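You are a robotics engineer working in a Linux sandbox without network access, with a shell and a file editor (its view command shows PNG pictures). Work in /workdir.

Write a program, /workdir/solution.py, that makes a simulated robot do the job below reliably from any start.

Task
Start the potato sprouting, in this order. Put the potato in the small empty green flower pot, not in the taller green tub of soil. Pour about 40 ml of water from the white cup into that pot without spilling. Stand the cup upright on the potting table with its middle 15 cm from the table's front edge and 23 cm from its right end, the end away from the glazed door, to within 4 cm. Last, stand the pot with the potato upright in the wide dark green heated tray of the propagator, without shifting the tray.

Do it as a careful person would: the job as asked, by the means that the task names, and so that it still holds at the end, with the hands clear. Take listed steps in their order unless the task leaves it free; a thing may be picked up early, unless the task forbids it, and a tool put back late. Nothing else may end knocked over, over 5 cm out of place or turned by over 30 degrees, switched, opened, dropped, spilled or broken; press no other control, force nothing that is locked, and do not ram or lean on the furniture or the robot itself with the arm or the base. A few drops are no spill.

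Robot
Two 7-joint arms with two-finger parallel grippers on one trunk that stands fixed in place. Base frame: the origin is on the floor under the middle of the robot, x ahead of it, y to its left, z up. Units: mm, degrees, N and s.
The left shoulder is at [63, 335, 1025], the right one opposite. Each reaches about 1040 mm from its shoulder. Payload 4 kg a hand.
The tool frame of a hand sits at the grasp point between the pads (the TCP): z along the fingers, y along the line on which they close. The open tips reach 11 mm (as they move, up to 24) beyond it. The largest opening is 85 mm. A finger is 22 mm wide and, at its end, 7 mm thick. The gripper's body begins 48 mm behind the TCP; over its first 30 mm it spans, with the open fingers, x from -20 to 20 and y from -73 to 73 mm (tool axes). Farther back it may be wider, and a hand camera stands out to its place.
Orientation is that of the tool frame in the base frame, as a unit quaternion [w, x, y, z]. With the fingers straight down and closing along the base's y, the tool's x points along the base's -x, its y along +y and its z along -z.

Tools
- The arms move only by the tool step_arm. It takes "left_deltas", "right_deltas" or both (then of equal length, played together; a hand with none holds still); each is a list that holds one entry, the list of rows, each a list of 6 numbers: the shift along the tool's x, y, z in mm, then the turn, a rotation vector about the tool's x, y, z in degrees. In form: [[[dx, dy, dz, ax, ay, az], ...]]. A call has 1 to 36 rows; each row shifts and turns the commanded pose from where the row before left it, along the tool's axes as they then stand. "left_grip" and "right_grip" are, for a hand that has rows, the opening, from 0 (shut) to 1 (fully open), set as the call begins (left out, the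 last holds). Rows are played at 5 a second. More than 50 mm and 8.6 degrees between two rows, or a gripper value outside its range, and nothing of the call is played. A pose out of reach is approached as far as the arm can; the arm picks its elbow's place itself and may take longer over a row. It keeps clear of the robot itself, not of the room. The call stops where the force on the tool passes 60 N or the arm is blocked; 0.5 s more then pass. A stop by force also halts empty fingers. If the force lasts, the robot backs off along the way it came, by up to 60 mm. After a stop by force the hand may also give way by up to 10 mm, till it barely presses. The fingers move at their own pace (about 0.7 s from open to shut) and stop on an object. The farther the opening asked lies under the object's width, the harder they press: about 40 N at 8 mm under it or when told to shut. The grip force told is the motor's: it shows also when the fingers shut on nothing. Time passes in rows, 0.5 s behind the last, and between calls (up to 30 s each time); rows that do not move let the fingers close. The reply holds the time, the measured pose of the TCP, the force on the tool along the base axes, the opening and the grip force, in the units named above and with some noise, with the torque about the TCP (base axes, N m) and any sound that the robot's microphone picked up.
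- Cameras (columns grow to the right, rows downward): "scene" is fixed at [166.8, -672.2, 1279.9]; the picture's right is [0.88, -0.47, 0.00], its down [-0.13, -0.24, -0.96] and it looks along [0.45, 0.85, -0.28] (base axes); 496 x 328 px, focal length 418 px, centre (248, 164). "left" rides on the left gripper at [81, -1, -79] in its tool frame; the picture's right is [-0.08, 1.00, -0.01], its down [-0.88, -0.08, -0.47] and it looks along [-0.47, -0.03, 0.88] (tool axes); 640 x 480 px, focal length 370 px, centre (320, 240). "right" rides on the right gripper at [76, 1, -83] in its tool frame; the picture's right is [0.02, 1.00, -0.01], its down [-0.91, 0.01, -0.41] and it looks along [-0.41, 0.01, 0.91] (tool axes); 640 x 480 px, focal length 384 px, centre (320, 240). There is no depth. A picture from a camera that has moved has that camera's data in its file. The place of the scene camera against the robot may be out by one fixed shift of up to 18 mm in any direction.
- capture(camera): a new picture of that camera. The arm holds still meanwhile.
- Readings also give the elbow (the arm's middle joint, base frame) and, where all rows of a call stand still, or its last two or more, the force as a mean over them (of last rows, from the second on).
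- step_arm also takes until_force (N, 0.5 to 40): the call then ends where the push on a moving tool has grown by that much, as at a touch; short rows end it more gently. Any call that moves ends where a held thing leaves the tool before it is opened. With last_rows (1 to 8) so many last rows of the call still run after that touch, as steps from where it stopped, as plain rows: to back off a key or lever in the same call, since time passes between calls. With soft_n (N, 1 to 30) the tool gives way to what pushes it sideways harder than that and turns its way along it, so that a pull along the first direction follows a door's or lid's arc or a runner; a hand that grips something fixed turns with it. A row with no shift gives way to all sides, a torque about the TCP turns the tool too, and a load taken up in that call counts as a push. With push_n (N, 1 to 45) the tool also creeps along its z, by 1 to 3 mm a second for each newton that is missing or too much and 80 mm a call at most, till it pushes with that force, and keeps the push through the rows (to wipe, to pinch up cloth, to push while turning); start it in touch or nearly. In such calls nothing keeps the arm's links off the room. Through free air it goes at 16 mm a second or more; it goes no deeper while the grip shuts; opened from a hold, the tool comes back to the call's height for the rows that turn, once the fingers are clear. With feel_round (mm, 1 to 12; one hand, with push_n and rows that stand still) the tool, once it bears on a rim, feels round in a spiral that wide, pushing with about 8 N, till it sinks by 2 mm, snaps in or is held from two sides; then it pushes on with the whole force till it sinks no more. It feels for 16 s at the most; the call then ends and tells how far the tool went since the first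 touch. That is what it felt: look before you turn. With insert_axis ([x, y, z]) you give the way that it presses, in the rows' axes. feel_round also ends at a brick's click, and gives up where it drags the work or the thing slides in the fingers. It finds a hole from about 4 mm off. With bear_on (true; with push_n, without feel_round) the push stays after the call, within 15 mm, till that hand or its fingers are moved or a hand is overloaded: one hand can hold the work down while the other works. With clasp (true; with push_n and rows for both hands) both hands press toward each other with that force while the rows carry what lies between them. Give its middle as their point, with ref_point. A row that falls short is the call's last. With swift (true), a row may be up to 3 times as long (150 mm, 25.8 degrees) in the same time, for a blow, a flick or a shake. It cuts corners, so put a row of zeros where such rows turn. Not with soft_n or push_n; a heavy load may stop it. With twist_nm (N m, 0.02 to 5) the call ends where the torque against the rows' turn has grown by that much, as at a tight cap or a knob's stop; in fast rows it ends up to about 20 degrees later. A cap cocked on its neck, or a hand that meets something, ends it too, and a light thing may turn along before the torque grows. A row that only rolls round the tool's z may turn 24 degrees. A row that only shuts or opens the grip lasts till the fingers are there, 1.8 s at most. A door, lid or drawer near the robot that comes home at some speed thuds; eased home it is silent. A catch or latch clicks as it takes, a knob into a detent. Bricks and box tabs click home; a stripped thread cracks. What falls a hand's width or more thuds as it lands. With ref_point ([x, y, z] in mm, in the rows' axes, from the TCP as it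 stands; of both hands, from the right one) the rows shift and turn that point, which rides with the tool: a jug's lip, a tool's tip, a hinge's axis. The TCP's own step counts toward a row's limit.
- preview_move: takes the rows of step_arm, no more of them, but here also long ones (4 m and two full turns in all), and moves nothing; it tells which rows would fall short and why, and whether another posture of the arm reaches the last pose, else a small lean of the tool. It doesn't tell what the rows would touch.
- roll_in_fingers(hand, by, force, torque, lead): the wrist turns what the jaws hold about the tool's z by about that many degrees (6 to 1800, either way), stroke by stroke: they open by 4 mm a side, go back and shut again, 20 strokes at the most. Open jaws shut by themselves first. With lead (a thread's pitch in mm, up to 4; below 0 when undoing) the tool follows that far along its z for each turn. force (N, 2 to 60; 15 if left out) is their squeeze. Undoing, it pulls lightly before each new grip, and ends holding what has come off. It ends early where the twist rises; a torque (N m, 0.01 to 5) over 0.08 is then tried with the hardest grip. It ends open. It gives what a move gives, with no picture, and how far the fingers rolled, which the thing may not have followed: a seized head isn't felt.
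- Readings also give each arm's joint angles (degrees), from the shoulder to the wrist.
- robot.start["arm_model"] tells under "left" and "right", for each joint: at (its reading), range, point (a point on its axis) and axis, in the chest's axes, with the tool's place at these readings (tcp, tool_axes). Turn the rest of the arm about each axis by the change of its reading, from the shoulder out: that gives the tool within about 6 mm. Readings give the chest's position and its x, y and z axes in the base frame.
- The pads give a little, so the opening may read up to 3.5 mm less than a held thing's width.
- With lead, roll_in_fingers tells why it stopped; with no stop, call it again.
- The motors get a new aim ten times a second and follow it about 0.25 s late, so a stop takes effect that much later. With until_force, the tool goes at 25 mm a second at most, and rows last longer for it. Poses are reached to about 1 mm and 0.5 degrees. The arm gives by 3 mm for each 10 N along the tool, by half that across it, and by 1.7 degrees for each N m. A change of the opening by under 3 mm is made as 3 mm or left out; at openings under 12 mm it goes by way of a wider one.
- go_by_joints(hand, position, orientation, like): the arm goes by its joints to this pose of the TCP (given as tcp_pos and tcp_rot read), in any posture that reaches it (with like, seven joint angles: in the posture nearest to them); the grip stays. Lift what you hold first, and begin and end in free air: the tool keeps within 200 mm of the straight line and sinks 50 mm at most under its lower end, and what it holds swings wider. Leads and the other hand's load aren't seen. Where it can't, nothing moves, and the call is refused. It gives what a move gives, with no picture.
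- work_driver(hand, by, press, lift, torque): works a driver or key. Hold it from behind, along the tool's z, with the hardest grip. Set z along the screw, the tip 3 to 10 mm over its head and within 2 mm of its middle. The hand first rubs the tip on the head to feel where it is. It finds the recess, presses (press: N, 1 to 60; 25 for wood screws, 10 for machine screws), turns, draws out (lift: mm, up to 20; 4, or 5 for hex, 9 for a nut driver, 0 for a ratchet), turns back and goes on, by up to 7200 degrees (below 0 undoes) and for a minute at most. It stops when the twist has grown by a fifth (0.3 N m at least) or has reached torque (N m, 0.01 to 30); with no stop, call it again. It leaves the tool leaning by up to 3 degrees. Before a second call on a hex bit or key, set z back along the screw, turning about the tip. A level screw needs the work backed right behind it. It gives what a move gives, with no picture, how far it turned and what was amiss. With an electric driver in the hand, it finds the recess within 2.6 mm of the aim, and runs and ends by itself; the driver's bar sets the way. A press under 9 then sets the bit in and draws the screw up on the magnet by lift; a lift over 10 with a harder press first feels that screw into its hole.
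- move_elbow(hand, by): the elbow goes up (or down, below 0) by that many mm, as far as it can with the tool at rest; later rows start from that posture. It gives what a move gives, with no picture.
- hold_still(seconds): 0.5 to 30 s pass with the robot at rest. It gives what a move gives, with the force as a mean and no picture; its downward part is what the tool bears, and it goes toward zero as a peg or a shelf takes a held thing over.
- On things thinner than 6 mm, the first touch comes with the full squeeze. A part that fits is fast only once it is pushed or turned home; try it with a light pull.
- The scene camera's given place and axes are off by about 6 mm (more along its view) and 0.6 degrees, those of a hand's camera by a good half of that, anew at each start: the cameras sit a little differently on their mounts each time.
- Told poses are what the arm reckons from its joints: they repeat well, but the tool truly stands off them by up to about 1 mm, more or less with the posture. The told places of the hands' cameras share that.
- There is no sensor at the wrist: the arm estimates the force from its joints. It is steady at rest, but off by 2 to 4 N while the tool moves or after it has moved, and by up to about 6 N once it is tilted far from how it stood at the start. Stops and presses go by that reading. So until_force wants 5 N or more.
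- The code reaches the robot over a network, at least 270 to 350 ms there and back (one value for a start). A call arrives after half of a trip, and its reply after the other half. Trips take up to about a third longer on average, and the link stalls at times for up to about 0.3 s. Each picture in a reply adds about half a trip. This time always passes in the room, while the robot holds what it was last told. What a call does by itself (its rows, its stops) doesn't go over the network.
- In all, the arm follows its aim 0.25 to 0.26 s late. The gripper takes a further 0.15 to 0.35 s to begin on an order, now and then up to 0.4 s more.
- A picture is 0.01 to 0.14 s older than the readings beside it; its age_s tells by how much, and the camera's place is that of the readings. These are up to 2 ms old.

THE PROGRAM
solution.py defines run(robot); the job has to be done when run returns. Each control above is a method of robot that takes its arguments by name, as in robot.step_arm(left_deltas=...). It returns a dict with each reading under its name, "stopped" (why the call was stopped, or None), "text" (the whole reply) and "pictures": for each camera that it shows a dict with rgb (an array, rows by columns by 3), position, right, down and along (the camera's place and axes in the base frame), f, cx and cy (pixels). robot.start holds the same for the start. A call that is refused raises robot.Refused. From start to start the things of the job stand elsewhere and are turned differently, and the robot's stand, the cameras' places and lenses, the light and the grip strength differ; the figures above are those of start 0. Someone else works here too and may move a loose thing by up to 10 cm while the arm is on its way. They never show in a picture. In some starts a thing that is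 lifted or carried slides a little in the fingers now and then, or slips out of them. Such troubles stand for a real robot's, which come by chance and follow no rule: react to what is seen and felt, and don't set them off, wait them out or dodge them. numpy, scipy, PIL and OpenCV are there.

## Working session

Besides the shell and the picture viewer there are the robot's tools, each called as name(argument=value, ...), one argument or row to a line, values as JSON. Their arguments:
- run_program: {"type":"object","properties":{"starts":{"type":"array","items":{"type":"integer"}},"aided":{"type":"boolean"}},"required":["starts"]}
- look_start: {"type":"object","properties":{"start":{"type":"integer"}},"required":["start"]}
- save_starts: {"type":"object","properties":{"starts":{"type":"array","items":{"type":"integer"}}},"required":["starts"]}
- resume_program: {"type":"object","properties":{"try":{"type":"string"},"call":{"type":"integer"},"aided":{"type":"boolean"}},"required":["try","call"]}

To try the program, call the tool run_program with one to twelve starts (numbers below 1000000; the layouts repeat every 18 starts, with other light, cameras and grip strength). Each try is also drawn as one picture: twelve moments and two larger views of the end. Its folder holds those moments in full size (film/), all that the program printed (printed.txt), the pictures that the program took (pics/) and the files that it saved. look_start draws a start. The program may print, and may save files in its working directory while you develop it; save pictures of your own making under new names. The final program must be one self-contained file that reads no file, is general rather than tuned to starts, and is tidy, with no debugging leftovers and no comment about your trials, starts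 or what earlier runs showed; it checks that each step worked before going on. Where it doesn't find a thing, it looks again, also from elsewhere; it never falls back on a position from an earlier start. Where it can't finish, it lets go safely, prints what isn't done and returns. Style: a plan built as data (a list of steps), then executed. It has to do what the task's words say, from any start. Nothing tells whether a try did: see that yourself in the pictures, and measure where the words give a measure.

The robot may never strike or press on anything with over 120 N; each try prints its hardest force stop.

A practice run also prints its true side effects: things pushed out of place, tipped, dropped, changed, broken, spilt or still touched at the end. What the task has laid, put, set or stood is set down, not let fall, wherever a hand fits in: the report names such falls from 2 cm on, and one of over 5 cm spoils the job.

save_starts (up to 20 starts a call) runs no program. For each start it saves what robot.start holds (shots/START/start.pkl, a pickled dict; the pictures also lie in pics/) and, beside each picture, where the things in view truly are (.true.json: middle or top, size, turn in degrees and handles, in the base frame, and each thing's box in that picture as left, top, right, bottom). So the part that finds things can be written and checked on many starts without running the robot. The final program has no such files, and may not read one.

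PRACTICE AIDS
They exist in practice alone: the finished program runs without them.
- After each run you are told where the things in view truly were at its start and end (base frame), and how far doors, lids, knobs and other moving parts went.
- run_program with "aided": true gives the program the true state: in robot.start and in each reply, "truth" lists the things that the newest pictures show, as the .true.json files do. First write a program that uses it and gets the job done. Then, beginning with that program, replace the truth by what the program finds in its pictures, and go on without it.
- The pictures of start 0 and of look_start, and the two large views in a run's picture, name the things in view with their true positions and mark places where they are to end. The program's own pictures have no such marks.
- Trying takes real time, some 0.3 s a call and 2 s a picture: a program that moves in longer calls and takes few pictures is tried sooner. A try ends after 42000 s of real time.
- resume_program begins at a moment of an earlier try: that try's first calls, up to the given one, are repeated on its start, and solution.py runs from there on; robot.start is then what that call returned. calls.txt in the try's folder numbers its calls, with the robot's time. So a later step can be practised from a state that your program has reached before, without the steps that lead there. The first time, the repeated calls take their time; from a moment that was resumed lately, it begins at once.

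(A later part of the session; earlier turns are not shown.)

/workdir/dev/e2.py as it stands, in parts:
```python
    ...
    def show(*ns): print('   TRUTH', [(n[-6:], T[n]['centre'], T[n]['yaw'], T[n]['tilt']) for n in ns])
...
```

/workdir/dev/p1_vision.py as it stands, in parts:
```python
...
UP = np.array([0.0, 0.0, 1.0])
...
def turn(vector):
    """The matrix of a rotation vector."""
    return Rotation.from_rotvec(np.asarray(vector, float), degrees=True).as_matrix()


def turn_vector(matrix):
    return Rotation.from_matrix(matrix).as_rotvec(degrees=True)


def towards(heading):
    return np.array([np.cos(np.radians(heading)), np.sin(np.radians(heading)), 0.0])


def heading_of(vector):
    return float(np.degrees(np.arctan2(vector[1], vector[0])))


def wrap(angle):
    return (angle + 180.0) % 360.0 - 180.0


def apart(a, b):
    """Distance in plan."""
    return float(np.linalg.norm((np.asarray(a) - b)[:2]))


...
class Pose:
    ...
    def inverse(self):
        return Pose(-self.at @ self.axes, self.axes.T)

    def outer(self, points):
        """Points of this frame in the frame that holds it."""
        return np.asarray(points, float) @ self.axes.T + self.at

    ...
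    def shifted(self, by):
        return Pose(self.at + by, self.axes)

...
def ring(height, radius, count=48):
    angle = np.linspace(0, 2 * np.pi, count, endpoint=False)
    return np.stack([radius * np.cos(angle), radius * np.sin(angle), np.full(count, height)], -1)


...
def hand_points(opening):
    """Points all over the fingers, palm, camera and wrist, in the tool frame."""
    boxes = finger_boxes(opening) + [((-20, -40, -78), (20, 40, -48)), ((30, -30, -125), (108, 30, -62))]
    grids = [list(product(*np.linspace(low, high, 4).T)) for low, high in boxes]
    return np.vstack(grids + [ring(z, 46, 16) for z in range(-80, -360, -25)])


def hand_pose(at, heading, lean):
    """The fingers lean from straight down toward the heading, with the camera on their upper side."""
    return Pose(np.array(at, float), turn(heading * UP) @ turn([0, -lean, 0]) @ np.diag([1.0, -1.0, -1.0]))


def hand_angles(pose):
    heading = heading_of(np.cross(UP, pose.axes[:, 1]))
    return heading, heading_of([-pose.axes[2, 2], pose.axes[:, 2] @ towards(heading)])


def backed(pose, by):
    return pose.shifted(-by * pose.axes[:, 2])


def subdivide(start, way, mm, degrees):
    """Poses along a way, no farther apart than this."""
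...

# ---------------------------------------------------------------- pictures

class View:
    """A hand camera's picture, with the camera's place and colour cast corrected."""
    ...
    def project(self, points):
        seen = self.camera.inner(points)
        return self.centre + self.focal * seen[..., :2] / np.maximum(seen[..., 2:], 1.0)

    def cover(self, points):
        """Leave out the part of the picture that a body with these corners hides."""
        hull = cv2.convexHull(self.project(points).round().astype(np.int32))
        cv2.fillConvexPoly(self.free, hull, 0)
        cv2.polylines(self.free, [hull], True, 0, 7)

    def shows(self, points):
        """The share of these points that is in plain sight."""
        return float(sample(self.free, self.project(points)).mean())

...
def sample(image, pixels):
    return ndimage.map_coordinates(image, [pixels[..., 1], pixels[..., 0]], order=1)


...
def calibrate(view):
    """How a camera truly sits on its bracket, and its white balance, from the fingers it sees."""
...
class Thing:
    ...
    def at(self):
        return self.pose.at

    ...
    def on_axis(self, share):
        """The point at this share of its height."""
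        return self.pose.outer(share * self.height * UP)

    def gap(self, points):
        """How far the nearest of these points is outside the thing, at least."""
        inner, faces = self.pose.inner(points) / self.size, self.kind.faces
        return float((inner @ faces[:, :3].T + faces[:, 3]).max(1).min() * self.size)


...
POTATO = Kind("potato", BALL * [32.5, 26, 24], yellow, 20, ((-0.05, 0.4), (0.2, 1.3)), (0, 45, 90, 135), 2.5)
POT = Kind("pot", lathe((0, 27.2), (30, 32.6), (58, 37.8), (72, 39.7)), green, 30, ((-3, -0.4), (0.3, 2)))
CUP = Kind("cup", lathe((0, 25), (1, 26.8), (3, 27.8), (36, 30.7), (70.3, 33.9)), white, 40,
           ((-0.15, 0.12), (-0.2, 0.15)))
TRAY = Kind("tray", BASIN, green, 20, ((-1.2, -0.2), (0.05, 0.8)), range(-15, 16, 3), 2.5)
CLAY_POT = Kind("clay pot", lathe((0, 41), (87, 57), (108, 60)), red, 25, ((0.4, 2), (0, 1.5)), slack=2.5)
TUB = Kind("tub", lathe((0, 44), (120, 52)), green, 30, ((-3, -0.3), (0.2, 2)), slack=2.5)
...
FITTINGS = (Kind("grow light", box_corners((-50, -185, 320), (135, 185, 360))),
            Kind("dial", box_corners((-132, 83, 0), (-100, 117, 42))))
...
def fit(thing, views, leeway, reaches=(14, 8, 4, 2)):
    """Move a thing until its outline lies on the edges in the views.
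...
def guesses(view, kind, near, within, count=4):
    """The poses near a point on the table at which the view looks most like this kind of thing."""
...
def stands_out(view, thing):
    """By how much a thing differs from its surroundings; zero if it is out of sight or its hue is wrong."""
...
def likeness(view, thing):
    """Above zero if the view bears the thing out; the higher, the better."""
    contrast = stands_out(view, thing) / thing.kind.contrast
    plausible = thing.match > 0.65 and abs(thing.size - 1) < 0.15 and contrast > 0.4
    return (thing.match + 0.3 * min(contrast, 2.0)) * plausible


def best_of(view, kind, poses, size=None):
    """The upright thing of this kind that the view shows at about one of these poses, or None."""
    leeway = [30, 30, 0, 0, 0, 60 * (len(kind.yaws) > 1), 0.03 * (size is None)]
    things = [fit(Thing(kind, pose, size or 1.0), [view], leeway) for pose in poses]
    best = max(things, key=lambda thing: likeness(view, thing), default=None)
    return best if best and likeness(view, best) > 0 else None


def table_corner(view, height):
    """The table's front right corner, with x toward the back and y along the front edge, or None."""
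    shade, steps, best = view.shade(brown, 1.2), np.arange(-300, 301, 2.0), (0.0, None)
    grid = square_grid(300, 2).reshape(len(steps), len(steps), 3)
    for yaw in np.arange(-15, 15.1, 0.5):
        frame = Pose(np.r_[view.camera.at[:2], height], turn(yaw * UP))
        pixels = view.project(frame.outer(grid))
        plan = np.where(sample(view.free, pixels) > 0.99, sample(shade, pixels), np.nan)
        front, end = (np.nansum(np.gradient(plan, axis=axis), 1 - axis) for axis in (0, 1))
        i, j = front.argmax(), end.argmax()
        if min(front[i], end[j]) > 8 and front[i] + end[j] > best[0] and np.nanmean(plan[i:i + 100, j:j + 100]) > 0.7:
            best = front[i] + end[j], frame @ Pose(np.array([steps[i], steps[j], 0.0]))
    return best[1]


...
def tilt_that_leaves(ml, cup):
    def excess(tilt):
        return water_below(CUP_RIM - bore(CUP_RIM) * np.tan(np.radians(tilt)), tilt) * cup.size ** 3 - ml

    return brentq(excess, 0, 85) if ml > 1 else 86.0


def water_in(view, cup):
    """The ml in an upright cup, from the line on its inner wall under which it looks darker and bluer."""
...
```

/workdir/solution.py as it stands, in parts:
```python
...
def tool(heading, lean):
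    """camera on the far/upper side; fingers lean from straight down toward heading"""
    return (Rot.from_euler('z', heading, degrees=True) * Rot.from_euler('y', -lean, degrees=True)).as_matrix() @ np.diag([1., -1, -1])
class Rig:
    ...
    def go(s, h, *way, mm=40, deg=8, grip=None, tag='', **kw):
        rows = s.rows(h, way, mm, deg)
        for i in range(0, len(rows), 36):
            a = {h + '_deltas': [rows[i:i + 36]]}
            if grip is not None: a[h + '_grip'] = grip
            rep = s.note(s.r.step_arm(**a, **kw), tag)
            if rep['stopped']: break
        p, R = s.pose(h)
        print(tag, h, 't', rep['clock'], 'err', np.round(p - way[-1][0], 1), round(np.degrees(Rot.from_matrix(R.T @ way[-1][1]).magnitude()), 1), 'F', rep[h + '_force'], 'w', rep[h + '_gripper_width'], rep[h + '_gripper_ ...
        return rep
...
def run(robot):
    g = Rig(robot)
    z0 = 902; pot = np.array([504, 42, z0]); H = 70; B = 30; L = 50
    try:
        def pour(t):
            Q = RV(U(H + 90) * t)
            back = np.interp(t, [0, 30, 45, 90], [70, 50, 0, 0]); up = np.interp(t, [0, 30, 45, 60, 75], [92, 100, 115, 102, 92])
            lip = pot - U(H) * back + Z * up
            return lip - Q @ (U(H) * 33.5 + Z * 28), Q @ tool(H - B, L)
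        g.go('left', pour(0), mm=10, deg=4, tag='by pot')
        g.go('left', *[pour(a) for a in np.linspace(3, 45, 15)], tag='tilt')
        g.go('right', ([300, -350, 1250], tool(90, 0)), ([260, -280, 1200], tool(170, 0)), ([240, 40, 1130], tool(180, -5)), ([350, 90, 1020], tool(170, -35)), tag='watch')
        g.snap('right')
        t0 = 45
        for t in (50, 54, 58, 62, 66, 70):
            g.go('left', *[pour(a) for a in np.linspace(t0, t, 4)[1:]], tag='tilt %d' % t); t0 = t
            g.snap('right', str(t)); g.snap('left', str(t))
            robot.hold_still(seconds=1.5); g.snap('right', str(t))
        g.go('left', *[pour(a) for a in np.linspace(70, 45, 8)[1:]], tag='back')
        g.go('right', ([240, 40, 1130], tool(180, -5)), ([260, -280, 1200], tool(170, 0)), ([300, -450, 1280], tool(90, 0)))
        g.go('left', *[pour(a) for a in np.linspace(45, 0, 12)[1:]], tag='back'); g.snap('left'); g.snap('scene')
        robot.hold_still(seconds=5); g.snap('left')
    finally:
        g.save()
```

View /tmp/m.png

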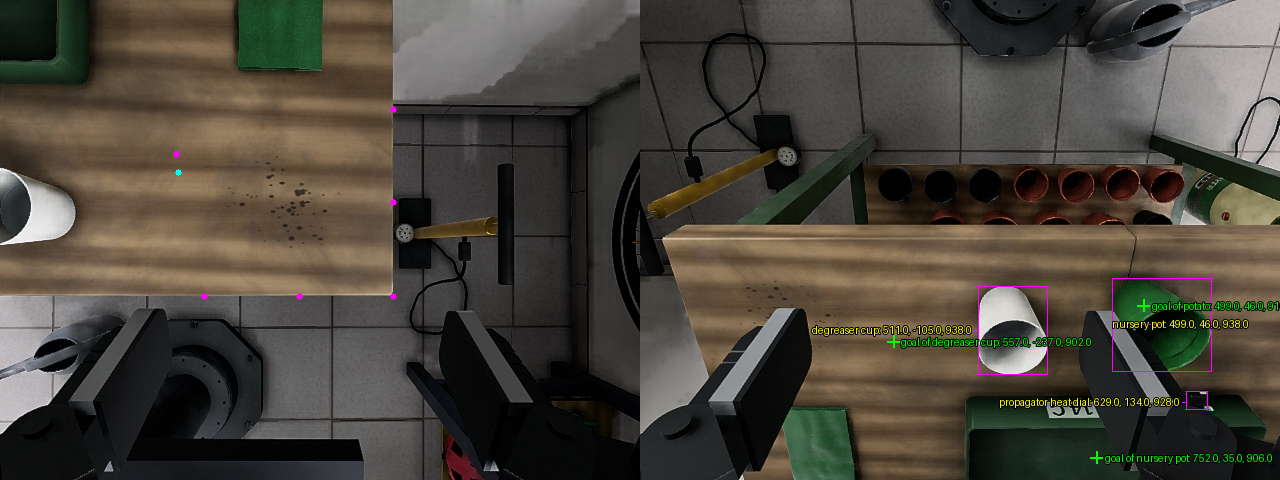

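```bash
cd /workdir; cat > dev/p2_arm.py <<'E'


# ---------------------------------------------------------------- arms

FULLY_OPEN = 85.0


class Setback(Exception):
    """A step did not work as it should."""


class Arm:
    """One arm with its gripper and camera. load is the thing it holds, in the tool frame."""

    def __init__(self, robot, side):
        self.robot, self.side, self.readings = robot, side, dict(robot.start)
        self.outward = 1 if side == "left" else -1
        self.shoulder = np.array([63.0, 335.0 * self.outward, 1025.0])
        self.aim, self.load = self.pose, None
        self.mount, self.gain = calibrate(View(robot.start["pictures"][side], self.pose, self.opening))

    def reading(self, name):
        return self.readings[f"{self.side}_{name}"]

    @property
    def pose(self):
        axes = Rotation.from_quat(np.roll(self.reading("tcp_rot"), -1)).as_matrix()
        return Pose(np.array(self.reading("tcp_pos"), float), axes)

    @property
    def opening(self):
        return min(self.reading("gripper_width"), FULLY_OPEN)

    @property
    def squeezing(self):
        return self.reading("gripper_force") > 6 and self.opening > 30

    def carried(self, pose=None):
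        """The load in the base frame, with the hand where it is or at this pose."""
        return replace(self.load, pose=(pose or self.pose) @ self.load.pose)

    def call(self, control, **arguments):
        reply = getattr(self.robot, control)(**arguments)
        self.readings.update(reply)
        return reply

    def view(self):
        picture = self.call("capture", camera=self.side)["pictures"][self.side]
        return View(picture, self.pose, self.opening, self.mount, self.gain)

    def rows(self, poses):
        steps = [before.inverse() @ after for before, after in zip([self.aim] + poses, poses)]
        return {f"{self.side}_deltas": [[np.r_[step.at, turn_vector(step.axes)].tolist() for step in steps]]}

    def play(self, way, mm, degrees, **options):
        """Follow a way in rows of this length; tells why it stopped early, or None."""
        poses, stopped = list(subdivide(self.aim, way, mm, degrees)), None
        while poses and not stopped:
            part, poses = poses[:36], poses[36:]
            stopped = self.call("step_arm", **self.rows(part), **options)["stopped"]
            miss = self.pose.inverse() @ part[-1]
            if not stopped and (np.linalg.norm(miss.at) > 8 or np.linalg.norm(turn_vector(miss.axes)) > 4):
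                stopped = "it fell short"
            self.aim = self.pose if stopped else part[-1]
            if self.load and not self.squeezing:
                name, self.load = self.load.kind.name, None
                raise Setback(f"the {name} slipped out of the fingers")
        return stopped

    def move(self, *way, mm=12.0, degrees=4.0):
        stopped = self.play(way, mm, degrees)
        if stopped:
            raise Setback(f"the {self.side} arm did not arrive: {stopped}")

    def lower_onto(self, pose):
        """Go down until something bears the load, which is expected at this pose."""
        for _ in range(3):
            before = self.pose.at[2]
            touched = self.play([pose.shifted(-8 * UP)], 1.5, 2.0, until_force=5)
            if not touched or self.pose.at[2] < pose.at[2] + 4 or self.pose.at[2] > before - 1:
                return

    def grip(self, opening):
        order = {f"{self.side}_grip": float(np.clip(opening / FULLY_OPEN, 0, 1))}
        self.call("step_arm", **self.rows([self.aim] * 5), **order)

    def can_follow(self, way):
        poses = list(subdivide(self.aim, way, 150, 40))
        return not poses or "every row is in reach" in self.robot.preview_move(**self.rows(poses))["text"]

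    def bearing(self, pose):
        """The direction of a pose from the shoulder, and the hand's heading against that."""
        direction = heading_of(pose.at - self.shoulder)
        return direction, wrap(hand_angles(pose)[0] - direction)

    def strain(self, pose):
        """How awkward a pose is with the elbow up; under 1 is easy."""
        wrist = backed(pose, 310).at - self.shoulder
        reach = np.linalg.norm(wrist)
        dip = np.degrees(np.arccos(np.clip((314 ** 2 + reach ** 2 - 421 ** 2) / (628 * reach), -1, 1)))
        forearm = turn(dip * towards(heading_of(wrist) + 90)) @ wrist / reach
        bend = np.degrees(np.arccos(forearm @ pose.axes[:, 2]))
        twist = wrap(hand_angles(pose)[0] - heading_of(wrist))
        return ((reach - 500) / 190) ** 6 + (bend / 100) ** 8 + (twist / 130) ** 4

    def halfway(self, start, goal):
        """The pose between two others that turns the wrist the way round on which it has room."""
        heading = (sum(self.bearing(start)) + sum(self.bearing(goal))) / 2
        return hand_pose((start.at + goal.at) / 2, heading, (hand_angles(start)[1] + hand_angles(goal)[1]) / 2)

    def raise_elbow(self):
        if self.reading("elbow")[2] < self.shoulder[2] + 200:
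            self.call("move_elbow", hand=self.side, by=250)
E
cat > dev/p3_job.py <<'E'


# ---------------------------------------------------------------- the bench

BENCH_HEIGHT = 900.0   # a first guess, from which the cameras measure the true height
LOOSE = (POTATO, POT, CUP)


class Bench:
    """What is known of the table and the things on it, and how to look and move among them."""

    def __init__(self):
        self.height, self.corner, self.things = BENCH_HEIGHT, None, {}
        self.water_at_first = None

    def obstacles(self, ignoring):
        fittings = [Thing(kind, self.things[TRAY].pose) for kind in FITTINGS if TRAY in self.things]
        return [thing for kind, thing in self.things.items() if kind not in ignoring] + fittings

    def clearance(self, arm, poses, opening=None, ignoring=()):
        """The least room that the hand and its load have at any of these poses, up to 30 mm."""
        hand = hand_points(opening or arm.opening)
        room = min(30.0, 3 * (min(pose.outer(hand)[:, 2].min() for pose in poses) - self.height))
        if arm.load:
            hand, ignoring = np.vstack([hand, arm.load.points]), (*ignoring, arm.load.kind)
        points = np.vstack([pose.outer(hand) for pose in poses])
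        for thing in self.obstacles(ignoring):
            close = ((points > thing.points.min(0) - 30) & (points < thing.points.max(0) + 30)).all(1)
            if close.any():
                room = min(room, thing.gap(points[close]))
        return room

    def route(self, arm, goal):
        """The lowest way to a pose that keeps clear of things."""
        start, ways = arm.aim, []
        for rise in (None, 0, 30, 60, 100, 140):
            top = max(start.at[2], goal.at[2]) + (rise or 0)
            first, last = (pose if rise is None else pose.shifted((top - pose.at[2]) * UP) for pose in (start, goal))
            swings = np.linalg.norm(turn_vector(start.axes.T @ goal.axes)) > 90 and not arm.load
            ways.append([first] + [arm.halfway(first, last)] * swings + [last, goal])
        return max(ways, key=lambda way: round(self.clearance(arm, [start, *subdivide(start, way, 20, 15)]) / 3))

    def travel(self, arm, goal):
        arm.move(*self.route(arm, goal), **({"mm": 15, "degrees": 4} if arm.load else {"mm": 35, "degrees": 8}))
        arm.raise_elbow()

    def look(self, arm):
        """A view from this hand, with its load found afresh and left out."""
        view = arm.view()
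        if arm.load:
            seen = fit(arm.carried(), [view], [12, 12, 12, 4, 4, 4, 0])
            if seen.match > 0.5:
                arm.load = replace(seen, pose=arm.pose.inverse() @ seen.pose)
            view.cover(arm.carried().points)
        return view

    def notice(self, view, kind, within):
        """Tell whether the view shows this thing within so far of its last place, and note where."""
        last, thing = self.things.get(kind), None
        if last:
            thing = best_of(view, kind, [last.pose])
        if within and not (thing and thing.match > 0.85):
            near = np.r_[(last.at if last else view.tool.at + [120, 0, 0])[:2], self.height]
            thing = best_of(view, kind, guesses(view, kind, near, within) + ([thing.pose] if thing else []))
        if thing:
            self.things[kind] = thing
        return thing is not None

    def sees(self, arm, kind, within=130):
        """Look for a thing from where the hand is, and keep track of the loose things round it."""
        view = self.look(arm)
        for other in LOOSE:
            standing = other in self.things and not (arm.load and arm.load.kind is other)
            if other is not kind and standing and view.shows(self.things[other].points) > 0.8:
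                self.notice(view, other, 130)
        return self.notice(view, kind, within)

    def lookouts(self, arm):
        """Poses from which a hand overlooks the table; what it holds stays upright."""
        lean = hand_angles(arm.aim)[1] if arm.load and arm.load.kind is not POTATO else 40
        return [hand_pose([x, y * arm.outward, self.height + 300], -arm.outward * (230 - y) / 15, lean)
                for x, y in ((460, 230), (460, 0), (420, -150), (380, 100))]

    def search(self, arm, kind):
        for pose in self.lookouts(arm):
            self.travel(arm, pose)
            if self.sees(arm, kind, within=440):
                return
        raise Setback(f"the {kind.name} is nowhere to be seen standing")

    def close_in(self, arm, kind, pose_for):
        """Bring the hand to the pose that goes with a thing, until it sees the thing still there."""
        for _ in range(5):
            expected = self.things[kind]
            self.travel(arm, pose_for(expected))
            if not self.sees(arm, kind):
                self.search(arm, kind)
            elif apart(self.things[kind].at, expected.at) < 12:
                return self.things[kind]
        raise Setback(f"the {kind.name} is not where it seemed to be")

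    def easiest(self, arm, options):
        """Of (cost, way) pairs, the cheapest way that the arm can get to and follow."""
        for _, way in sorted(options, key=lambda option: option[0])[:8]:
            if arm.can_follow(self.route(arm, way[0]) + way[1:]):
                return way
        raise Setback(f"the {self.side} arm has no clear way there")


def crowding(room):
    """The cost of having only so much room."""
    return ((30 - room) / 16) ** 4


# ---------------------------------------------------------------- looking round

def rest(bench, arm):
    bench.travel(arm, hand_pose([340, 420 * arm.outward, bench.height + 330], 15 * arm.outward, 10))


def find_corner(bench, arm):
    """Note a view of the table's front right corner."""
    for x, y in ((430, -380), (470, -300), (370, -440)):
        bench.travel(arm, hand_pose([x, y, bench.height + 320], 0, 25))
        bench.corner_view = arm.view()
        if table_corner(bench.corner_view, bench.height):
            return
    raise Setback("the table's corner is not to be seen")


def survey(bench, arm):
    """Find the things on the table, and its height from two views of the pot."""
    views = []
    for pose in bench.lookouts(arm):
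        bench.travel(arm, pose)
        view = arm.view()
        views += [view] * bench.notice(view, POT, 280)
        if len(views) < 2:
            continue
        pot = fit(bench.things[POT], views[-2:], [30, 30, 40, 0, 0, 0, 0.03])
        if pot.match < 0.7:
            continue
        bench.height, bench.things = pot.at[2], {POT: pot}
        for kind in (POTATO, CUP, TRAY, CLAY_POT, TUB):
            sightings = [(view, best_of(view, kind, guesses(view, kind, pot.at + [80, 100, 0], 360))) for view in views]
            sightings = [(likeness(view, thing) * view.shows(thing.points), thing) for view, thing in sightings if thing]
            if sightings:
                bench.things[kind] = max(sightings, key=lambda sighting: sighting[0])[1]
        if all(kind in bench.things for kind in (*LOOSE, TRAY)):
            return
    raise Setback("not all of the potato, the pot, the cup and the tray are to be seen")


# ---------------------------------------------------------------- taking and standing things

@dataclass
class Hold:
    """How to grip a kind of thing: at which share of its height, how far beyond the TCP, and leaning how."""
    share: float
    beyond: float
    width: float
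    leans: tuple
    opening: float = FULLY_OPEN


HOLDS = {POTATO: Hold(0.5, 12, 52, (40, 30, 20, 10, 0, -15), opening=74),
         CUP: Hold(0.6, 4, 64, (50, 44, 36)),
         POT: Hold(0.61, 9, 73, (42, 34, 26))}
STAND_OFF = 80.0


def grasp_of(thing, axes):
    hold = HOLDS[thing.kind]
    return backed(Pose(thing.on_axis(hold.share), axes), hold.beyond)


def approach_to(bench, arm, thing):
    """The pose from which the hand best goes straight in on a thing."""
    hold, options = HOLDS[thing.kind], []
    for askew, lean in product(range(0, 360, 15), hold.leans):
        grasp = grasp_of(thing, hand_pose(thing.at, heading_of(thing.pose.axes[:, 0]) + askew, lean).axes)
        way = [backed(grasp, STAND_OFF), backed(grasp, 30), grasp]
        cost = max(map(arm.strain, way)) + (hold.leans[0] - lean) / 30
        if thing.kind is POTATO:
            cost += 4 * np.sin(np.radians(askew)) ** 2
        else:
            cost += (arm.bearing(grasp)[1] / 90) ** 2
        room = bench.clearance(arm, way, hold.opening, ignoring=[thing.kind]) if cost < 8 else 0
        if room > 2:
            options.append((cost + crowding(room), way))
    return bench.easiest(arm, options)[0]


def take(bench, arm, kind):
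    """Grip a thing and lift it a little, unless the hand has it already."""
    if arm.load:
        return
    hold = HOLDS[kind]
    arm.grip(hold.opening)
    thing = bench.close_in(arm, kind, lambda thing: approach_to(bench, arm, thing))
    for short in (40, 0):
        grasp = grasp_of(thing, arm.aim.axes)
        arm.move(backed(grasp, short + 25), backed(grasp, short))
        if not bench.notice(arm.view(), kind, 0) or apart(bench.things[kind].at, thing.at) > 8:
            raise Setback(f"the {kind.name} is not in front of the fingers")
        thing = bench.things[kind]
    arm.grip(hold.width * thing.size - 7)
    if not arm.squeezing:
        raise Setback(f"the fingers did not get hold of the {kind.name}")
    bench.notice(arm.view(), kind, 0)
    arm.load = replace(bench.things[kind], pose=arm.pose.inverse() @ bench.things[kind].pose)
    arm.move(arm.aim.shifted(20 * UP), mm=6)
    bench.look(arm)


def upright_at(arm, foot, heading):
    """The hand's pose that has its load upright with its foot at a point."""
    axes = hand_pose(foot, heading, hand_angles(arm.aim)[1]).axes
    axis = axes @ arm.load.pose.axes[:, 2]
    axes = Rotation.align_vectors([UP], [axis])[0].as_matrix() @ axes
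    return Pose(foot - axes @ arm.load.pose.at, axes)


def let_go(bench, arm):
    """Open the fingers and draw them back."""
    if arm.load:
        thing = arm.carried()
        bench.things[thing.kind], arm.load = replace(thing, pose=Pose(thing.at)), None
    arm.grip(FULLY_OPEN)
    arm.move(backed(arm.aim, STAND_OFF + 10))


def set_down(bench, arm, foot, over=20.0):
    """Carry the load to above a point, lower it until it stands, and let go."""
    options = []
    for heading in range(-90, 91, 15):
        pose = upright_at(arm, foot, heading)
        way = [pose.shifted(over * UP), pose, backed(pose, STAND_OFF + 10)]
        room = bench.clearance(arm, way[:2], FULLY_OPEN, ignoring=[TRAY])
        options.append((max(map(arm.strain, way)) + (arm.bearing(pose)[1] / 90) ** 2 + crowding(room), way))
    above = bench.easiest(arm, options)[0]
    bench.travel(arm, above)
    bench.look(arm)
    pose = upright_at(arm, foot, hand_angles(above)[0])
    arm.move(pose.shifted(14 * UP), mm=8)
    arm.lower_onto(pose)
    let_go(bench, arm)


def check_stands(bench, arm, kind, foot, within):
    if not bench.sees(arm, kind):
        bench.search(arm, kind)
    if apart(bench.things[kind].at, foot) > within:
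        raise Setback(f"the {kind.name} does not stand at its place")


def stand_cup(bench, arm, from_front, from_right):
    foot = table_corner(bench.corner_view, bench.height).outer([from_front, from_right, 0])
    set_down(bench, arm, foot)
    check_stands(bench, arm, CUP, foot, 15)


def stand_pot_in_tray(bench, arm):
    tray = bench.things[TRAY]
    set_down(bench, arm, tray.at + 4 * UP, over=tray.height + 20)
    check_stands(bench, arm, POT, tray.at, 50)


# ---------------------------------------------------------------- potting

def over_mouth(arm, pot, axes):
    """The hand's pose that has the potato in the pot's mouth and the fingertips just above the rim."""
    potato = axes @ arm.load.on_axis(0.5)
    tips = (hand_points(arm.opening) @ axes.T)[:, 2].min()
    return Pose(pot.on_axis(1) - [potato[0], potato[1], tips - 3], axes)


def above_pot(bench, arm, pot):
    """A pose above the pot with the potato's length sloping, so that it slides in and does not jam."""
    options = []
    for heading, lean in product(range(-120, 91, 15), range(-35, 36, 5)):
        pose = over_mouth(arm, pot, hand_pose(pot.at, heading, lean).axes)
        way = [pose.shifted(50 * UP), pose]
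        slope = np.degrees(np.arcsin(abs(arm.carried(pose).pose.axes[2, 0])))
        cost = arm.strain(pose) + (arm.bearing(pose)[1] / 90) ** 2 + abs(lean) / 40 + max(38 - slope, 0) / 10
        if cost < 5:
            options.append((cost + crowding(bench.clearance(arm, way, ignoring=[POT])), way))
    return bench.easiest(arm, options)[0]


def put_in_pot(bench, arm):
    pot = bench.close_in(arm, POT, lambda pot: above_pot(bench, arm, pot))
    pose = over_mouth(arm, pot, arm.aim.axes)
    arm.move(pose.shifted(30 * UP), pose.shifted(12 * UP), mm=8)
    arm.play([pose], 1.5, 2.0, until_force=6)
    bench.things[POTATO], arm.load = replace(arm.load, pose=pot.pose), None
    arm.grip(arm.opening + 6)
    arm.move(arm.aim.shifted(60 * UP), mm=10)


def check_potted(bench, arm):
    """Look down into the pot for the potato."""
    bench.close_in(arm, POT, lambda pot: hand_pose(pot.at + [-45, 0, 150], 0, 25))
    if not holds_potato(arm.view(), bench.things[POT]):
        raise Setback("the potato is not in the pot")
    bench.things.pop(POTATO, None)


# ---------------------------------------------------------------- pouring

LIP_ASIDE = 30.0   # the cup is tipped this far to the left of the hand's heading


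def pouring_pose(arm, pot, heading, tilt):
    """The hand's pose that tips the cup with its lip low over the middle of the pot."""
    cup, ahead = arm.load, towards(heading + LIP_ASIDE)
    upright = upright_at(arm, -cup.radius * ahead - cup.height * UP, heading)
    wall = np.radians(tilt + 5)
    lip = pot.on_axis(1) + (10 + min(pot.radius / np.tan(wall), cup.height * np.cos(wall))) * UP
    return Pose(lip, turn(tilt * np.cross(UP, ahead))) @ upright


def pouring_way(arm, pot, heading, first, last):
    return [pouring_pose(arm, pot, heading, tilt) for tilt in np.linspace(first, last, int(abs(last - first) / 8) + 2)]


def beside_pot(bench, arm, pot):
    """A pose from which the camera sees the pot beyond the cup and the arm can go on to pour."""
    options = []
    for heading in range(-80, 71, 15):
        way = [pouring_pose(arm, pot, heading, tilt) for tilt in (0, 0, 30, 55, 80)]
        way[0] = way[0].shifted(-70 * towards(heading))
        options.append((max(map(arm.strain, way)) + crowding(bench.clearance(arm, way, ignoring=[POT])), way))
    return bench.easiest(arm, options)[0]


def pour(bench, arm, ml):
    """Tip the cup just so far that it can keep no more than should stay, and measure what went."""
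    for _ in range(3):
        pot = bench.close_in(arm, POT, lambda pot: beside_pot(bench, arm, pot))
        water = water_in(arm.view(), arm.carried())[0]
        bench.water_at_first = bench.water_at_first or water
        stays = max(bench.water_at_first - ml, 0)
        if water < stays + 6:
            return
        heading = hand_angles(arm.aim)[0]
        brim, end = tilt_that_leaves(water, arm.load) - 8, tilt_that_leaves(stays, arm.load)
        ways = [pouring_way(arm, pot, heading, *tilts) for tilts in ((0, brim), (brim, end), (end, 0))]
        arm.move(*ways[0], mm=10, degrees=3)
        arm.move(*ways[1], degrees=0.8)
        arm.call("hold_still", seconds=3)
        arm.move(*ways[2], degrees=3)
    raise Setback("too little water left the cup")


# ---------------------------------------------------------------- the plan

PLAN = [
    ("find the table and the things on it",
     [(find_corner, "right"), (rest, "right"), (survey, "left")]),
    ("put the potato in the pot",
     [(take, "left", POTATO), (put_in_pot, "left"), (check_potted, "left")]),
    ("pour 40 ml of water into the pot",
     [(take, "left", CUP), (pour, "left", 40)]),
    ("stand the cup 15 cm from the table's front edge and 23 cm from its right end",
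     [(take, "left", CUP), (stand_cup, "left", 150, 230), (rest, "left")]),
    ("stand the pot in the propagator's tray",
     [(take, "right", POT), (stand_pot_in_tray, "right"), (rest, "right")]),
]
ATTEMPTS = 4


def run(robot):
    bench, arms = Bench(), {side: Arm(robot, side) for side in ("left", "right")}
    for number, (title, actions) in enumerate(PLAN):
        for _ in range(ATTEMPTS):
            try:
                for action, side, *arguments in actions:
                    action(bench, arms[side], *arguments)
                break
            except Setback as setback:
                print(f"Setback: {setback}.")
                if not arms[side].load:
                    let_go(bench, arms[side])
        else:
            print("Not done:", "; ".join(title for title, _ in PLAN[number:]))
            return
    print("All done.")
E
python - <<'E'
s=open('/workdir/dev/p1_vision.py').read()
a=s.index('def table_corner')
s=s[:a]+'''def holds_potato(view, pot):
    """Whether a view down into the pot shows something brown in it."""
    disc = np.vstack([ring(45, radius, 4 * radius) for radius in range(2, 24, 2)])
    r, g, b = (sample(plane, view.project(pot.pose.outer(disc))) for plane in cv2.split(view.rgb))
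    return ((r > 0.9 * g) & (r > 1.2 * b + 4)).mean() > 0.2


'''+s[a:]
open('/workdir/dev/p1_vision.py','w').write(s)
E
cat > dev/debug.py <<'E'


# ======== development only
import pickle, time, traceback
_run = run
_NOTES = []
class _Recorder:
    def __init__(self, robot):
        self._r, self.start, self.Refused, self.log, self.clock = robot, robot.start, robot.Refused, [('start', robot.start)], 0
    def __getattr__(self, name):
        def call(**k):
            rep = getattr(self._r, name)(**k)
            self.log.append((name, dict(rep, args=k))); self.clock = rep.get('clock', self.clock)
            extra = [l for l in rep['text'].split('\n') if l and not l.startswith(('left', 'right', 'chest', 'clock'))]
            if name == 'preview_move':
                if 'every row is in reach' not in rep['text']: print('   preview:', rep['text'][:110].replace('\n', ' '))
            elif name != 'capture' and extra: print('   #%d' % (len(self.log) - 1), str(extra)[:200])
            return rep
        return call
def _wrap(owner, name, show):
    f = getattr(owner, name) if isinstance(owner, type) else owner[name]
    def g(*a, **k):
        out = f(*a, **k); show(out, *a, **k); return out
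    if isinstance(owner, type): setattr(owner, name, g)
    else: owner[name] = g
def _n(v): return np.round(v, 1).tolist()
def run(robot):
    rec = _Recorder(robot)
    def tag(): return '#%d t%.0f' % (len(rec.log) - 1, rec.clock)
    def keep(what, t): _NOTES.append((len(rec.log) - 1, what, t and (t.kind.name, t.at, t.pose.axes, t.size, t.match)))
    def noticed(out, b, v, kind, within):
        t = b.things[kind] if out else None; keep('notice', t)
        print(tag(), 'see', kind.name, t and (_n(t.at), round(t.size, 3), round(t.match, 2), round(stands_out(v, t))))
    def looked(out, b, arm):
        if arm.load:
            t = arm.carried(); keep('load', t); print(tag(), 'load', _n(arm.load.on_axis(.5)), _n(arm.load.pose.axes[:, 2] * 57.3), round(t.match, 2), 'w', arm.opening, arm.reading('gripper_force'))
    _wrap(Bench, 'notice', noticed); _wrap(Bench, 'look', looked)
    _wrap(Bench, 'travel', lambda out, b, arm, goal: print(tag(), 'at', arm.side, np.round(goal.at).tolist(), np.round(hand_angles(goal)).tolist(), 'J', np.round(arm.reading('joint angles')).astype(int).tolist(), 'E', round(arm.reading('elbow')[2])))
    _wrap(globals(), 'water_in', lambda out, v, c: (keep('water', c), print(tag(), 'WATER', round(out[0] if isinstance(out, tuple) else out, 1))))
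    _wrap(globals(), 'table_corner', lambda out, v, h: print(tag(), 'corner', out and (_n(out.at), _n(heading_of(out.axes[:, 0])))))
    _wrap(Arm, 'lower_onto', lambda out, arm, pose: print(tag(), 'touch at', _n(arm.pose.at[2] - pose.at[2])))
    def traced(f):
        def g(b, arm, *a):
            print(tag(), '==', f.__name__); f(b, arm, *a)
            if f.__name__ == 'survey':
                for t in b.things.values(): keep('survey', t); print('   ', t.kind.name, _n(t.at), round(heading_of(t.pose.axes[:, 0])), round(t.size, 3), round(t.match, 2))
        return g
    for step in PLAN:
        step[1][:] = [(traced(a[0]), *a[1:]) for a in step[1]]
    try:
        _run(rec)
    except Exception:
        print('CRASH', traceback.format_exc())
    finally:
        print('cpu', round(time.process_time()), tag())
        pickle.dump([(t, {k: ({c: dict(p) for c, p in v.items()} if k == 'pictures' else v) for k, v in r.items()}) for t, r in rec.log], open('log.pkl', 'wb'))
        pickle.dump(_NOTES, open('notes.pkl', 'wb'))
_print = print
def print(*a):
    with open('trace.txt', 'a') as f: _print(*a, file=f)
    if str(a[0]).startswith(('Setback', 'Not done', 'All done', 'CRASH', 'cpu')) or 'WATER' in [x for x in a if isinstance(x, str)]: _print(*a)
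E
cat > dev/make.sh <<'E'
#!/bin/sh
cd /workdir; cat dev/p1_vision.py dev/p2_arm.py dev/p3_job.py > solution.py
[ "$1" = final ] || cat dev/debug.py >> solution.py
python -c "import solution" && rm -rf __pycache__
E
chmod +x dev/make.sh; dev/make.sh; python -c "import scipy; print(scipy.__version__)"; df -h /workdir | tail -1
```

```text
1.16.1
/dev/vda        252G  1.9G   80G   3% /
```

run_program(
  starts=[1],
  aided=true,
)

```text
start 1: the program ran to its end; ended at 7 s after 2 calls; force stops 0; side effects: none; picture: runs/008_start1/film.png
truly, at the start (base frame, mm): potato middle [514.0, 216.0, 924.0], turned 77.0 degrees; nursery pot middle [460.0, 93.0, 936.0], turned 21.0 degrees; degreaser cup middle [505.0, -65.0, 936.0], turned -55.0 degrees; potting table top top [474.0, 53.0, 900.0], turned -86.0 degrees; propagator tray top [713.0, 68.0, 904.0], turned -86.0 degrees; propagator heat dial middle [585.0, 160.0, 926.0], turned to 0.0 degrees (shut 0.0, open 180.0); clay pot middle [489.0, 442.0, 954.0], turned -75.0 degrees; heated propagator middle [723.0, 68.0, 1078.0], turned -86.0 degrees
truly, at the end (base frame, mm): potato middle [514.0, 216.0, 924.0], turned 77.0 degrees; nursery pot middle [460.0, 93.0, 936.0], turned 21.0 degrees; degreaser cup middle [505.0, -65.0, 936.0], turned -55.0 degrees; potting table top top [474.0, 53.0, 900.0], turned -86.0 degrees; propagator tray top [713.0, 68.0, 904.0], turned -86.0 degrees; propagator heat dial middle [585.0, 160.0, 926.0], turned to 0.0 degrees (shut 0.0, open 180.0); clay pot middle [489.0, 442.0, 954.0], turned -75.0 degrees; heated propagator middle [723.0, 68.0, 1078.0], turned -86.0 degrees; garden rag middle [737.0, -307.0, 902.0], its own corners [[644.0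, -271.0, 901.0], [645.0, -272.0, 903.0], [822.0, -264.0, 903.0], [823.0, -262.0, 901.0]], 57% lying open
truly, parts that move: propagator heat dial turns from 0 (shut) to 180 (open) degrees: 0 at the start, 0 to 0 on the way, 0 at the end
CRASH Traceback (most recent call last):
  File "solution.py", line 1023, in run
    _run(rec)
    ~~~~^^^^^
  File "solution.py", line 963, in run
    action(bench, arms[side], *arguments)
    ~~~~~~^^^^^^^^^^^^^^^^^^^^^^^^^^^^^^^
  File "solution.py", line 1016, in g
    print(tag(), '==', f.__name__); f(b, arm, *a)
                                    ~^^^^^^^^^^^^
  File "solution.py", line 702, in rest
    bench.travel(arm, hand_pose([340, 420 * arm.outward, bench.height + 330], 15 * arm.outward, 10))
    ~~~~~~~~~~~~^^^^^^^^^^^^^^^^^^^^^^^^^^^^^^^^^^^^^^^^^^^^^^^^^^^^^^^^^^^^^^^^^^^^^^^^^^^^^^^^^^^^
  File "solution.py", line 995, in g
    out = f(*a, **k); show(out, *a, **k); return out
  File "solution.py", line 628, in travel
    arm.move(*self.route(arm, goal), **({"mm": 15, "degrees": 4} if arm.load else {"mm": 35, "degrees": 8}))
              ~~~~~~~~~~^^^^^^^^^^^
  File "solution.py", line 624, in route
    ways.append([first] + [arm.halfway(first, last)] * swings + [last, goal])
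                          ~~~~~~~~~~~~~~~~~~~~~~~~~~~^~~~~~~~
TypeError: can't multiply sequence by non-int of type 'numpy.bool'

cpu 1 #2 t6
```

```bash
cd /workdir; python - <<'E'
s=open('dev/p3_job.py').read()
s=s.replace('''        start, ways = arm.aim, []
''','''        start, ways = arm.aim, []
        swings_round = np.linalg.norm(turn_vector(start.axes.T @ goal.axes)) > 90
''').replace('''            swings = np.linalg.norm(turn_vector(start.axes.T @ goal.axes)) > 90 and not arm.load
            ways.append([first] + [arm.halfway(first, last)] * swings + [last, goal])
''','''            ways.append([first, arm.halfway(first, last), last, goal] if swings_round else [first, last, goal])
''')
open('dev/p3_job.py','w').write(s)
E
dev/make.sh
```

```text
(no output)
```

run_program(
  starts=[1],
  aided=true,
)

```text
start 1: the program ran to its end; ended at 281 s after 125 calls; force stops 0; side effects: spilled 13 ml or g; something was spilt; picture: runs/009_start1/film.png
truly, at the start (base frame, mm): potato middle [514.0, 216.0, 924.0], turned 77.0 degrees; nursery pot middle [460.0, 93.0, 936.0], turned 21.0 degrees; degreaser cup middle [505.0, -65.0, 936.0], turned -55.0 degrees; potting table top top [474.0, 53.0, 900.0], turned -86.0 degrees; propagator tray top [713.0, 68.0, 904.0], turned -86.0 degrees; propagator heat dial middle [585.0, 160.0, 926.0], turned to 0.0 degrees (shut 0.0, open 180.0); clay pot middle [489.0, 442.0, 954.0], turned -75.0 degrees; heated propagator middle [723.0, 68.0, 1078.0], turned -86.0 degrees
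truly, at the end (base frame, mm): nursery pot middle [715.0, 67.0, 940.0], turned -46.0 degrees; degreaser cup middle [552.0, -212.0, 936.0], turned -54.0 degrees; potting table top top [474.0, 53.0, 900.0], turned -86.0 degrees; propagator tray top [713.0, 68.0, 904.0], turned -86.0 degrees; clay pot middle [489.0, 442.0, 954.0], turned -75.0 degrees; key safe door middle [779.0, 449.0, 1303.0], turned to 0.0 degrees (shut 0.0, open 110.0)
truly, parts that move: propagator heat dial turns from 0 (shut) to 180 (open) degrees: 0 at the start, 0 to 0 on the way, 0 at the end; key safe door turns from 0 (shut) to 110 (open) degrees: 0 at the start, 0 to 0 on the way, 0 at the end
#52 t91 WATER 61.1
#63 t120 WATER 29.4
#71 t145 WATER 28.2
Setback: too little water left the cup.
#79 t170 WATER 28.8
#87 t194 WATER 28.8
#95 t219 WATER 23.6
All done.
cpu 12 #125 t281
```

```bash
cd /workdir; cat runs/009_start1/trace.txt | cut -c1-150 | awk 'NR<=72 || NR>110'
```

```text
#0 t0 == find_corner
#1 t6 at right [430.0, -380.0, 1220.0] [0.0, 25.0] J [5, -9, 14, 88, -2, 76, 9] E 1440
#2 t6 corner ([415.1, -451.9, 900.0], 3.5)
#2 t6 == rest
#3 t8 at right [340.0, -420.0, 1230.0] [-15.0, 10.0] J [1, -9, 15, 81, 2, 97, 0] E 1441
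#3 t8 == survey
#4 t14 at left [460.0, 230.0, 1200.0] [0.0, 40.0] J [-7, -13, -24, 102, 8, 52, -20] E 1434
#5 t14 see pot ([459.8, 92.9, 900.0], np.float64(1.013), 1.0, 61)
#6 t17 at left [460.0, 0.0, 1200.0] [-15.0, 40.0] J [9, 8, -51, 86, 37, 62, -53] E 1442
#7 t17 see pot ([460.1, 92.0, 900.0], np.float64(1.008), 1.0, 99)
#8 t22 at left [420.0, -150.0, 1200.0] [-25.0, 40.0] J [34, 24, -52, 70, 52, 73, -60] E 1412
#9 t22 see pot None
#10 t26 at left [380.0, 100.0, 1200.0] [-9.0, 40.0] J [6, -14, -37, 100, 16, 59, -40] E 1432
#11 t26 see pot ([460.6, 92.0, 898.3], np.float64(1.013), 1.0, 92)
    pot [460.2, 92.0, 900.4] 0 1.008 1.0
    potato [515.1, 215.1, 900.4] 77 1.021 1.0
    cup [504.6, -65.5, 900.4] 0 1.011 1.0
    tray [714.7, 65.3, 900.4] 3 1.008 0.91
    clay pot [490.0, 442.3, 900.4] 0 1.003 1.0
    tub [707.7, 446.6, 900.4] 0 1.009 1.0
#11 t26 == take
#14 t37 at left [513.0, 274.0, 995.0] [-88.0, 40.0] J [119, -49, 105, 95, 8, 63, 80] E 1307
#15 t37 see potato ([514.5, 215.1, 900.4], np.float64(1.02), 1.0, 48)
#17 t39 see potato ([514.3, 215.4, 900.4], np.float64(1.02), 1.0, 42)
#19 t42 see potato ([514.4, 215.6, 900.4], np.float64(1.016), 0.97, 22)
#21 t45 see potato ([514.3, 214.7, 900.4], np.float64(1.001), 0.91, 25)
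#23 t48 load [0.1, -0.4, 13.0] [36.9, 0.1, -43.8] 0.87 w 52.8 26.0
#23 t48 == put_in_pot
#25 t55 at left [460.0, 92.0, 1047.0] [-30.0, 0.0] J [176, -29, 126, 80, 24, 82, -19] E 1396
#26 t55 load [-0.1, 0.0, 11.9] [37.2, 0.0, -43.6] 0.84 w 52.8 25.9
#26 t55 see pot ([460.6, 91.8, 900.4], np.float64(1.007), 0.8, 56)
#30 t64 == check_potted
#31 t66 at left [416.0, 92.0, 1050.0] [0.0, 25.0] J [161, -9, 110, 108, 33, 57, -66] E 1442
#32 t66 see potato None
#32 t66 see pot ([457.6, 94.9, 900.4], np.float64(1.006), 1.0, 94)
#33 t66 == take
   preview: left hand would fall short: row 1, 2, 3, 4 (row 1: joint 1 at its end (1 is at the shoulder); short by 54.0 mm
#37 t73 at left [463.0, -24.0, 1003.0] [-45.0, 44.0] J [168, -19, 121, 121, 74, 13, -62] E 1424
#38 t73 see cup ([504.0, -64.9, 900.4], np.float64(1.01), 1.0, 76)
#40 t75 see cup ([504.0, -64.6, 900.4], np.float64(1.008), 1.0, 63)
#42 t78 see cup ([504.1, -64.7, 900.4], np.float64(1.006), 1.0, 73)
#44 t81 see cup ([504.2, -65.2, 900.4], np.float64(0.999), 1.0, 72)
#46 t83 load [-4.0, -0.0, 11.1] [39.5, -0.2, -41.5] 1.0 w 64.0 20.0
#46 t83 == pour
   preview: left hand would fall short: row 3, 4, 5 (row 3: joint 1 at its end (1 is at the shoulder); short by 55.0 mm an
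   preview: left hand would fall short: row 2, 3, 4, 5, 6 (row 2: joint 1 at its end (1 is at the shoulder); short by 17.0
#50 t91 at left [352.0, 87.0, 1029.0] [-5.0, 44.0] J [132, -5, 59, 130, 62, 53, -108] E 1444
#51 t91 load [-3.4, 0.4, 10.2] [39.5, -0.2, -41.5] 1.0 w 64.0 20.4
#51 t91 see pot ([457.3, 94.8, 900.4], np.float64(1.011), 0.98, 97)
#52 t91 WATER 61.1
#58 t118 at left [358.0, 60.0, 1028.0] [10.0, 44.0] J [133, 19, 75, 119, 32, 46, -92] E 1420
#59 t118 load [-3.6, -0.0, 10.2] [39.5, -0.1, -41.5] 1.0 w 64.0 19.8
#59 t118 see pot ([480.6, 51.2, 900.4], np.float64(1.011), 0.96, 76)
#61 t120 at left [381.0, 16.0, 1028.0] [10.0, 44.0] J [121, 25, 67, 111, 25, 45, -85] E 1405
#62 t120 load [-3.7, -0.1, 10.0] [39.4, 0.2, -41.6] 1.0 w 64.0 19.5
#62 t120 see pot ([480.6, 51.1, 900.4], np.float64(1.012), 0.96, 88)
#63 t120 WATER 29.4
#69 t145 at left [382.0, 16.0, 1028.0] [10.0, 43.0] J [120, 24, 66, 111, 26, 45, -86] E 1406
#70 t145 load [-4.1, -0.1, 10.1] [39.4, 0.4, -41.6] 1.0 w 64.0 19.1
#70 t145 see pot ([480.5, 51.0, 900.4], np.float64(1.012), 0.97, 84)
#71 t145 WATER 28.2
Setback: too little water left the cup.
#75 t168 == take
#75 t168 == pour
#77 t170 at left [382.0, 16.0, 1028.0] [10.0, 43.0] J [120, 23, 64, 111, 28, 46, -88] E 1409
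#78 t170 load [-3.3, 0.2, 10.0] [39.4, 0.5, -41.6] 1.0 w 64.0 19.1
#78 t170 see pot ([480.6, 51.1, 900.4], np.float64(1.013), 0.97, 83)
#79 t170 WATER 28.8
#85 t194 at left [381.0, 17.0, 1028.0] [10.0, 43.0] J [119, 23, 63, 111, 28, 46, -89] E 1410
#86 t194 load [-3.6, -0.1, 10.2] [39.3, 0.5, -41.7] 1.0 w 64.0 19.0
#86 t194 see pot ([480.5, 51.0, 900.4], np.float64(1.012), 0.96, 80)
#87 t194 WATER 28.8
```

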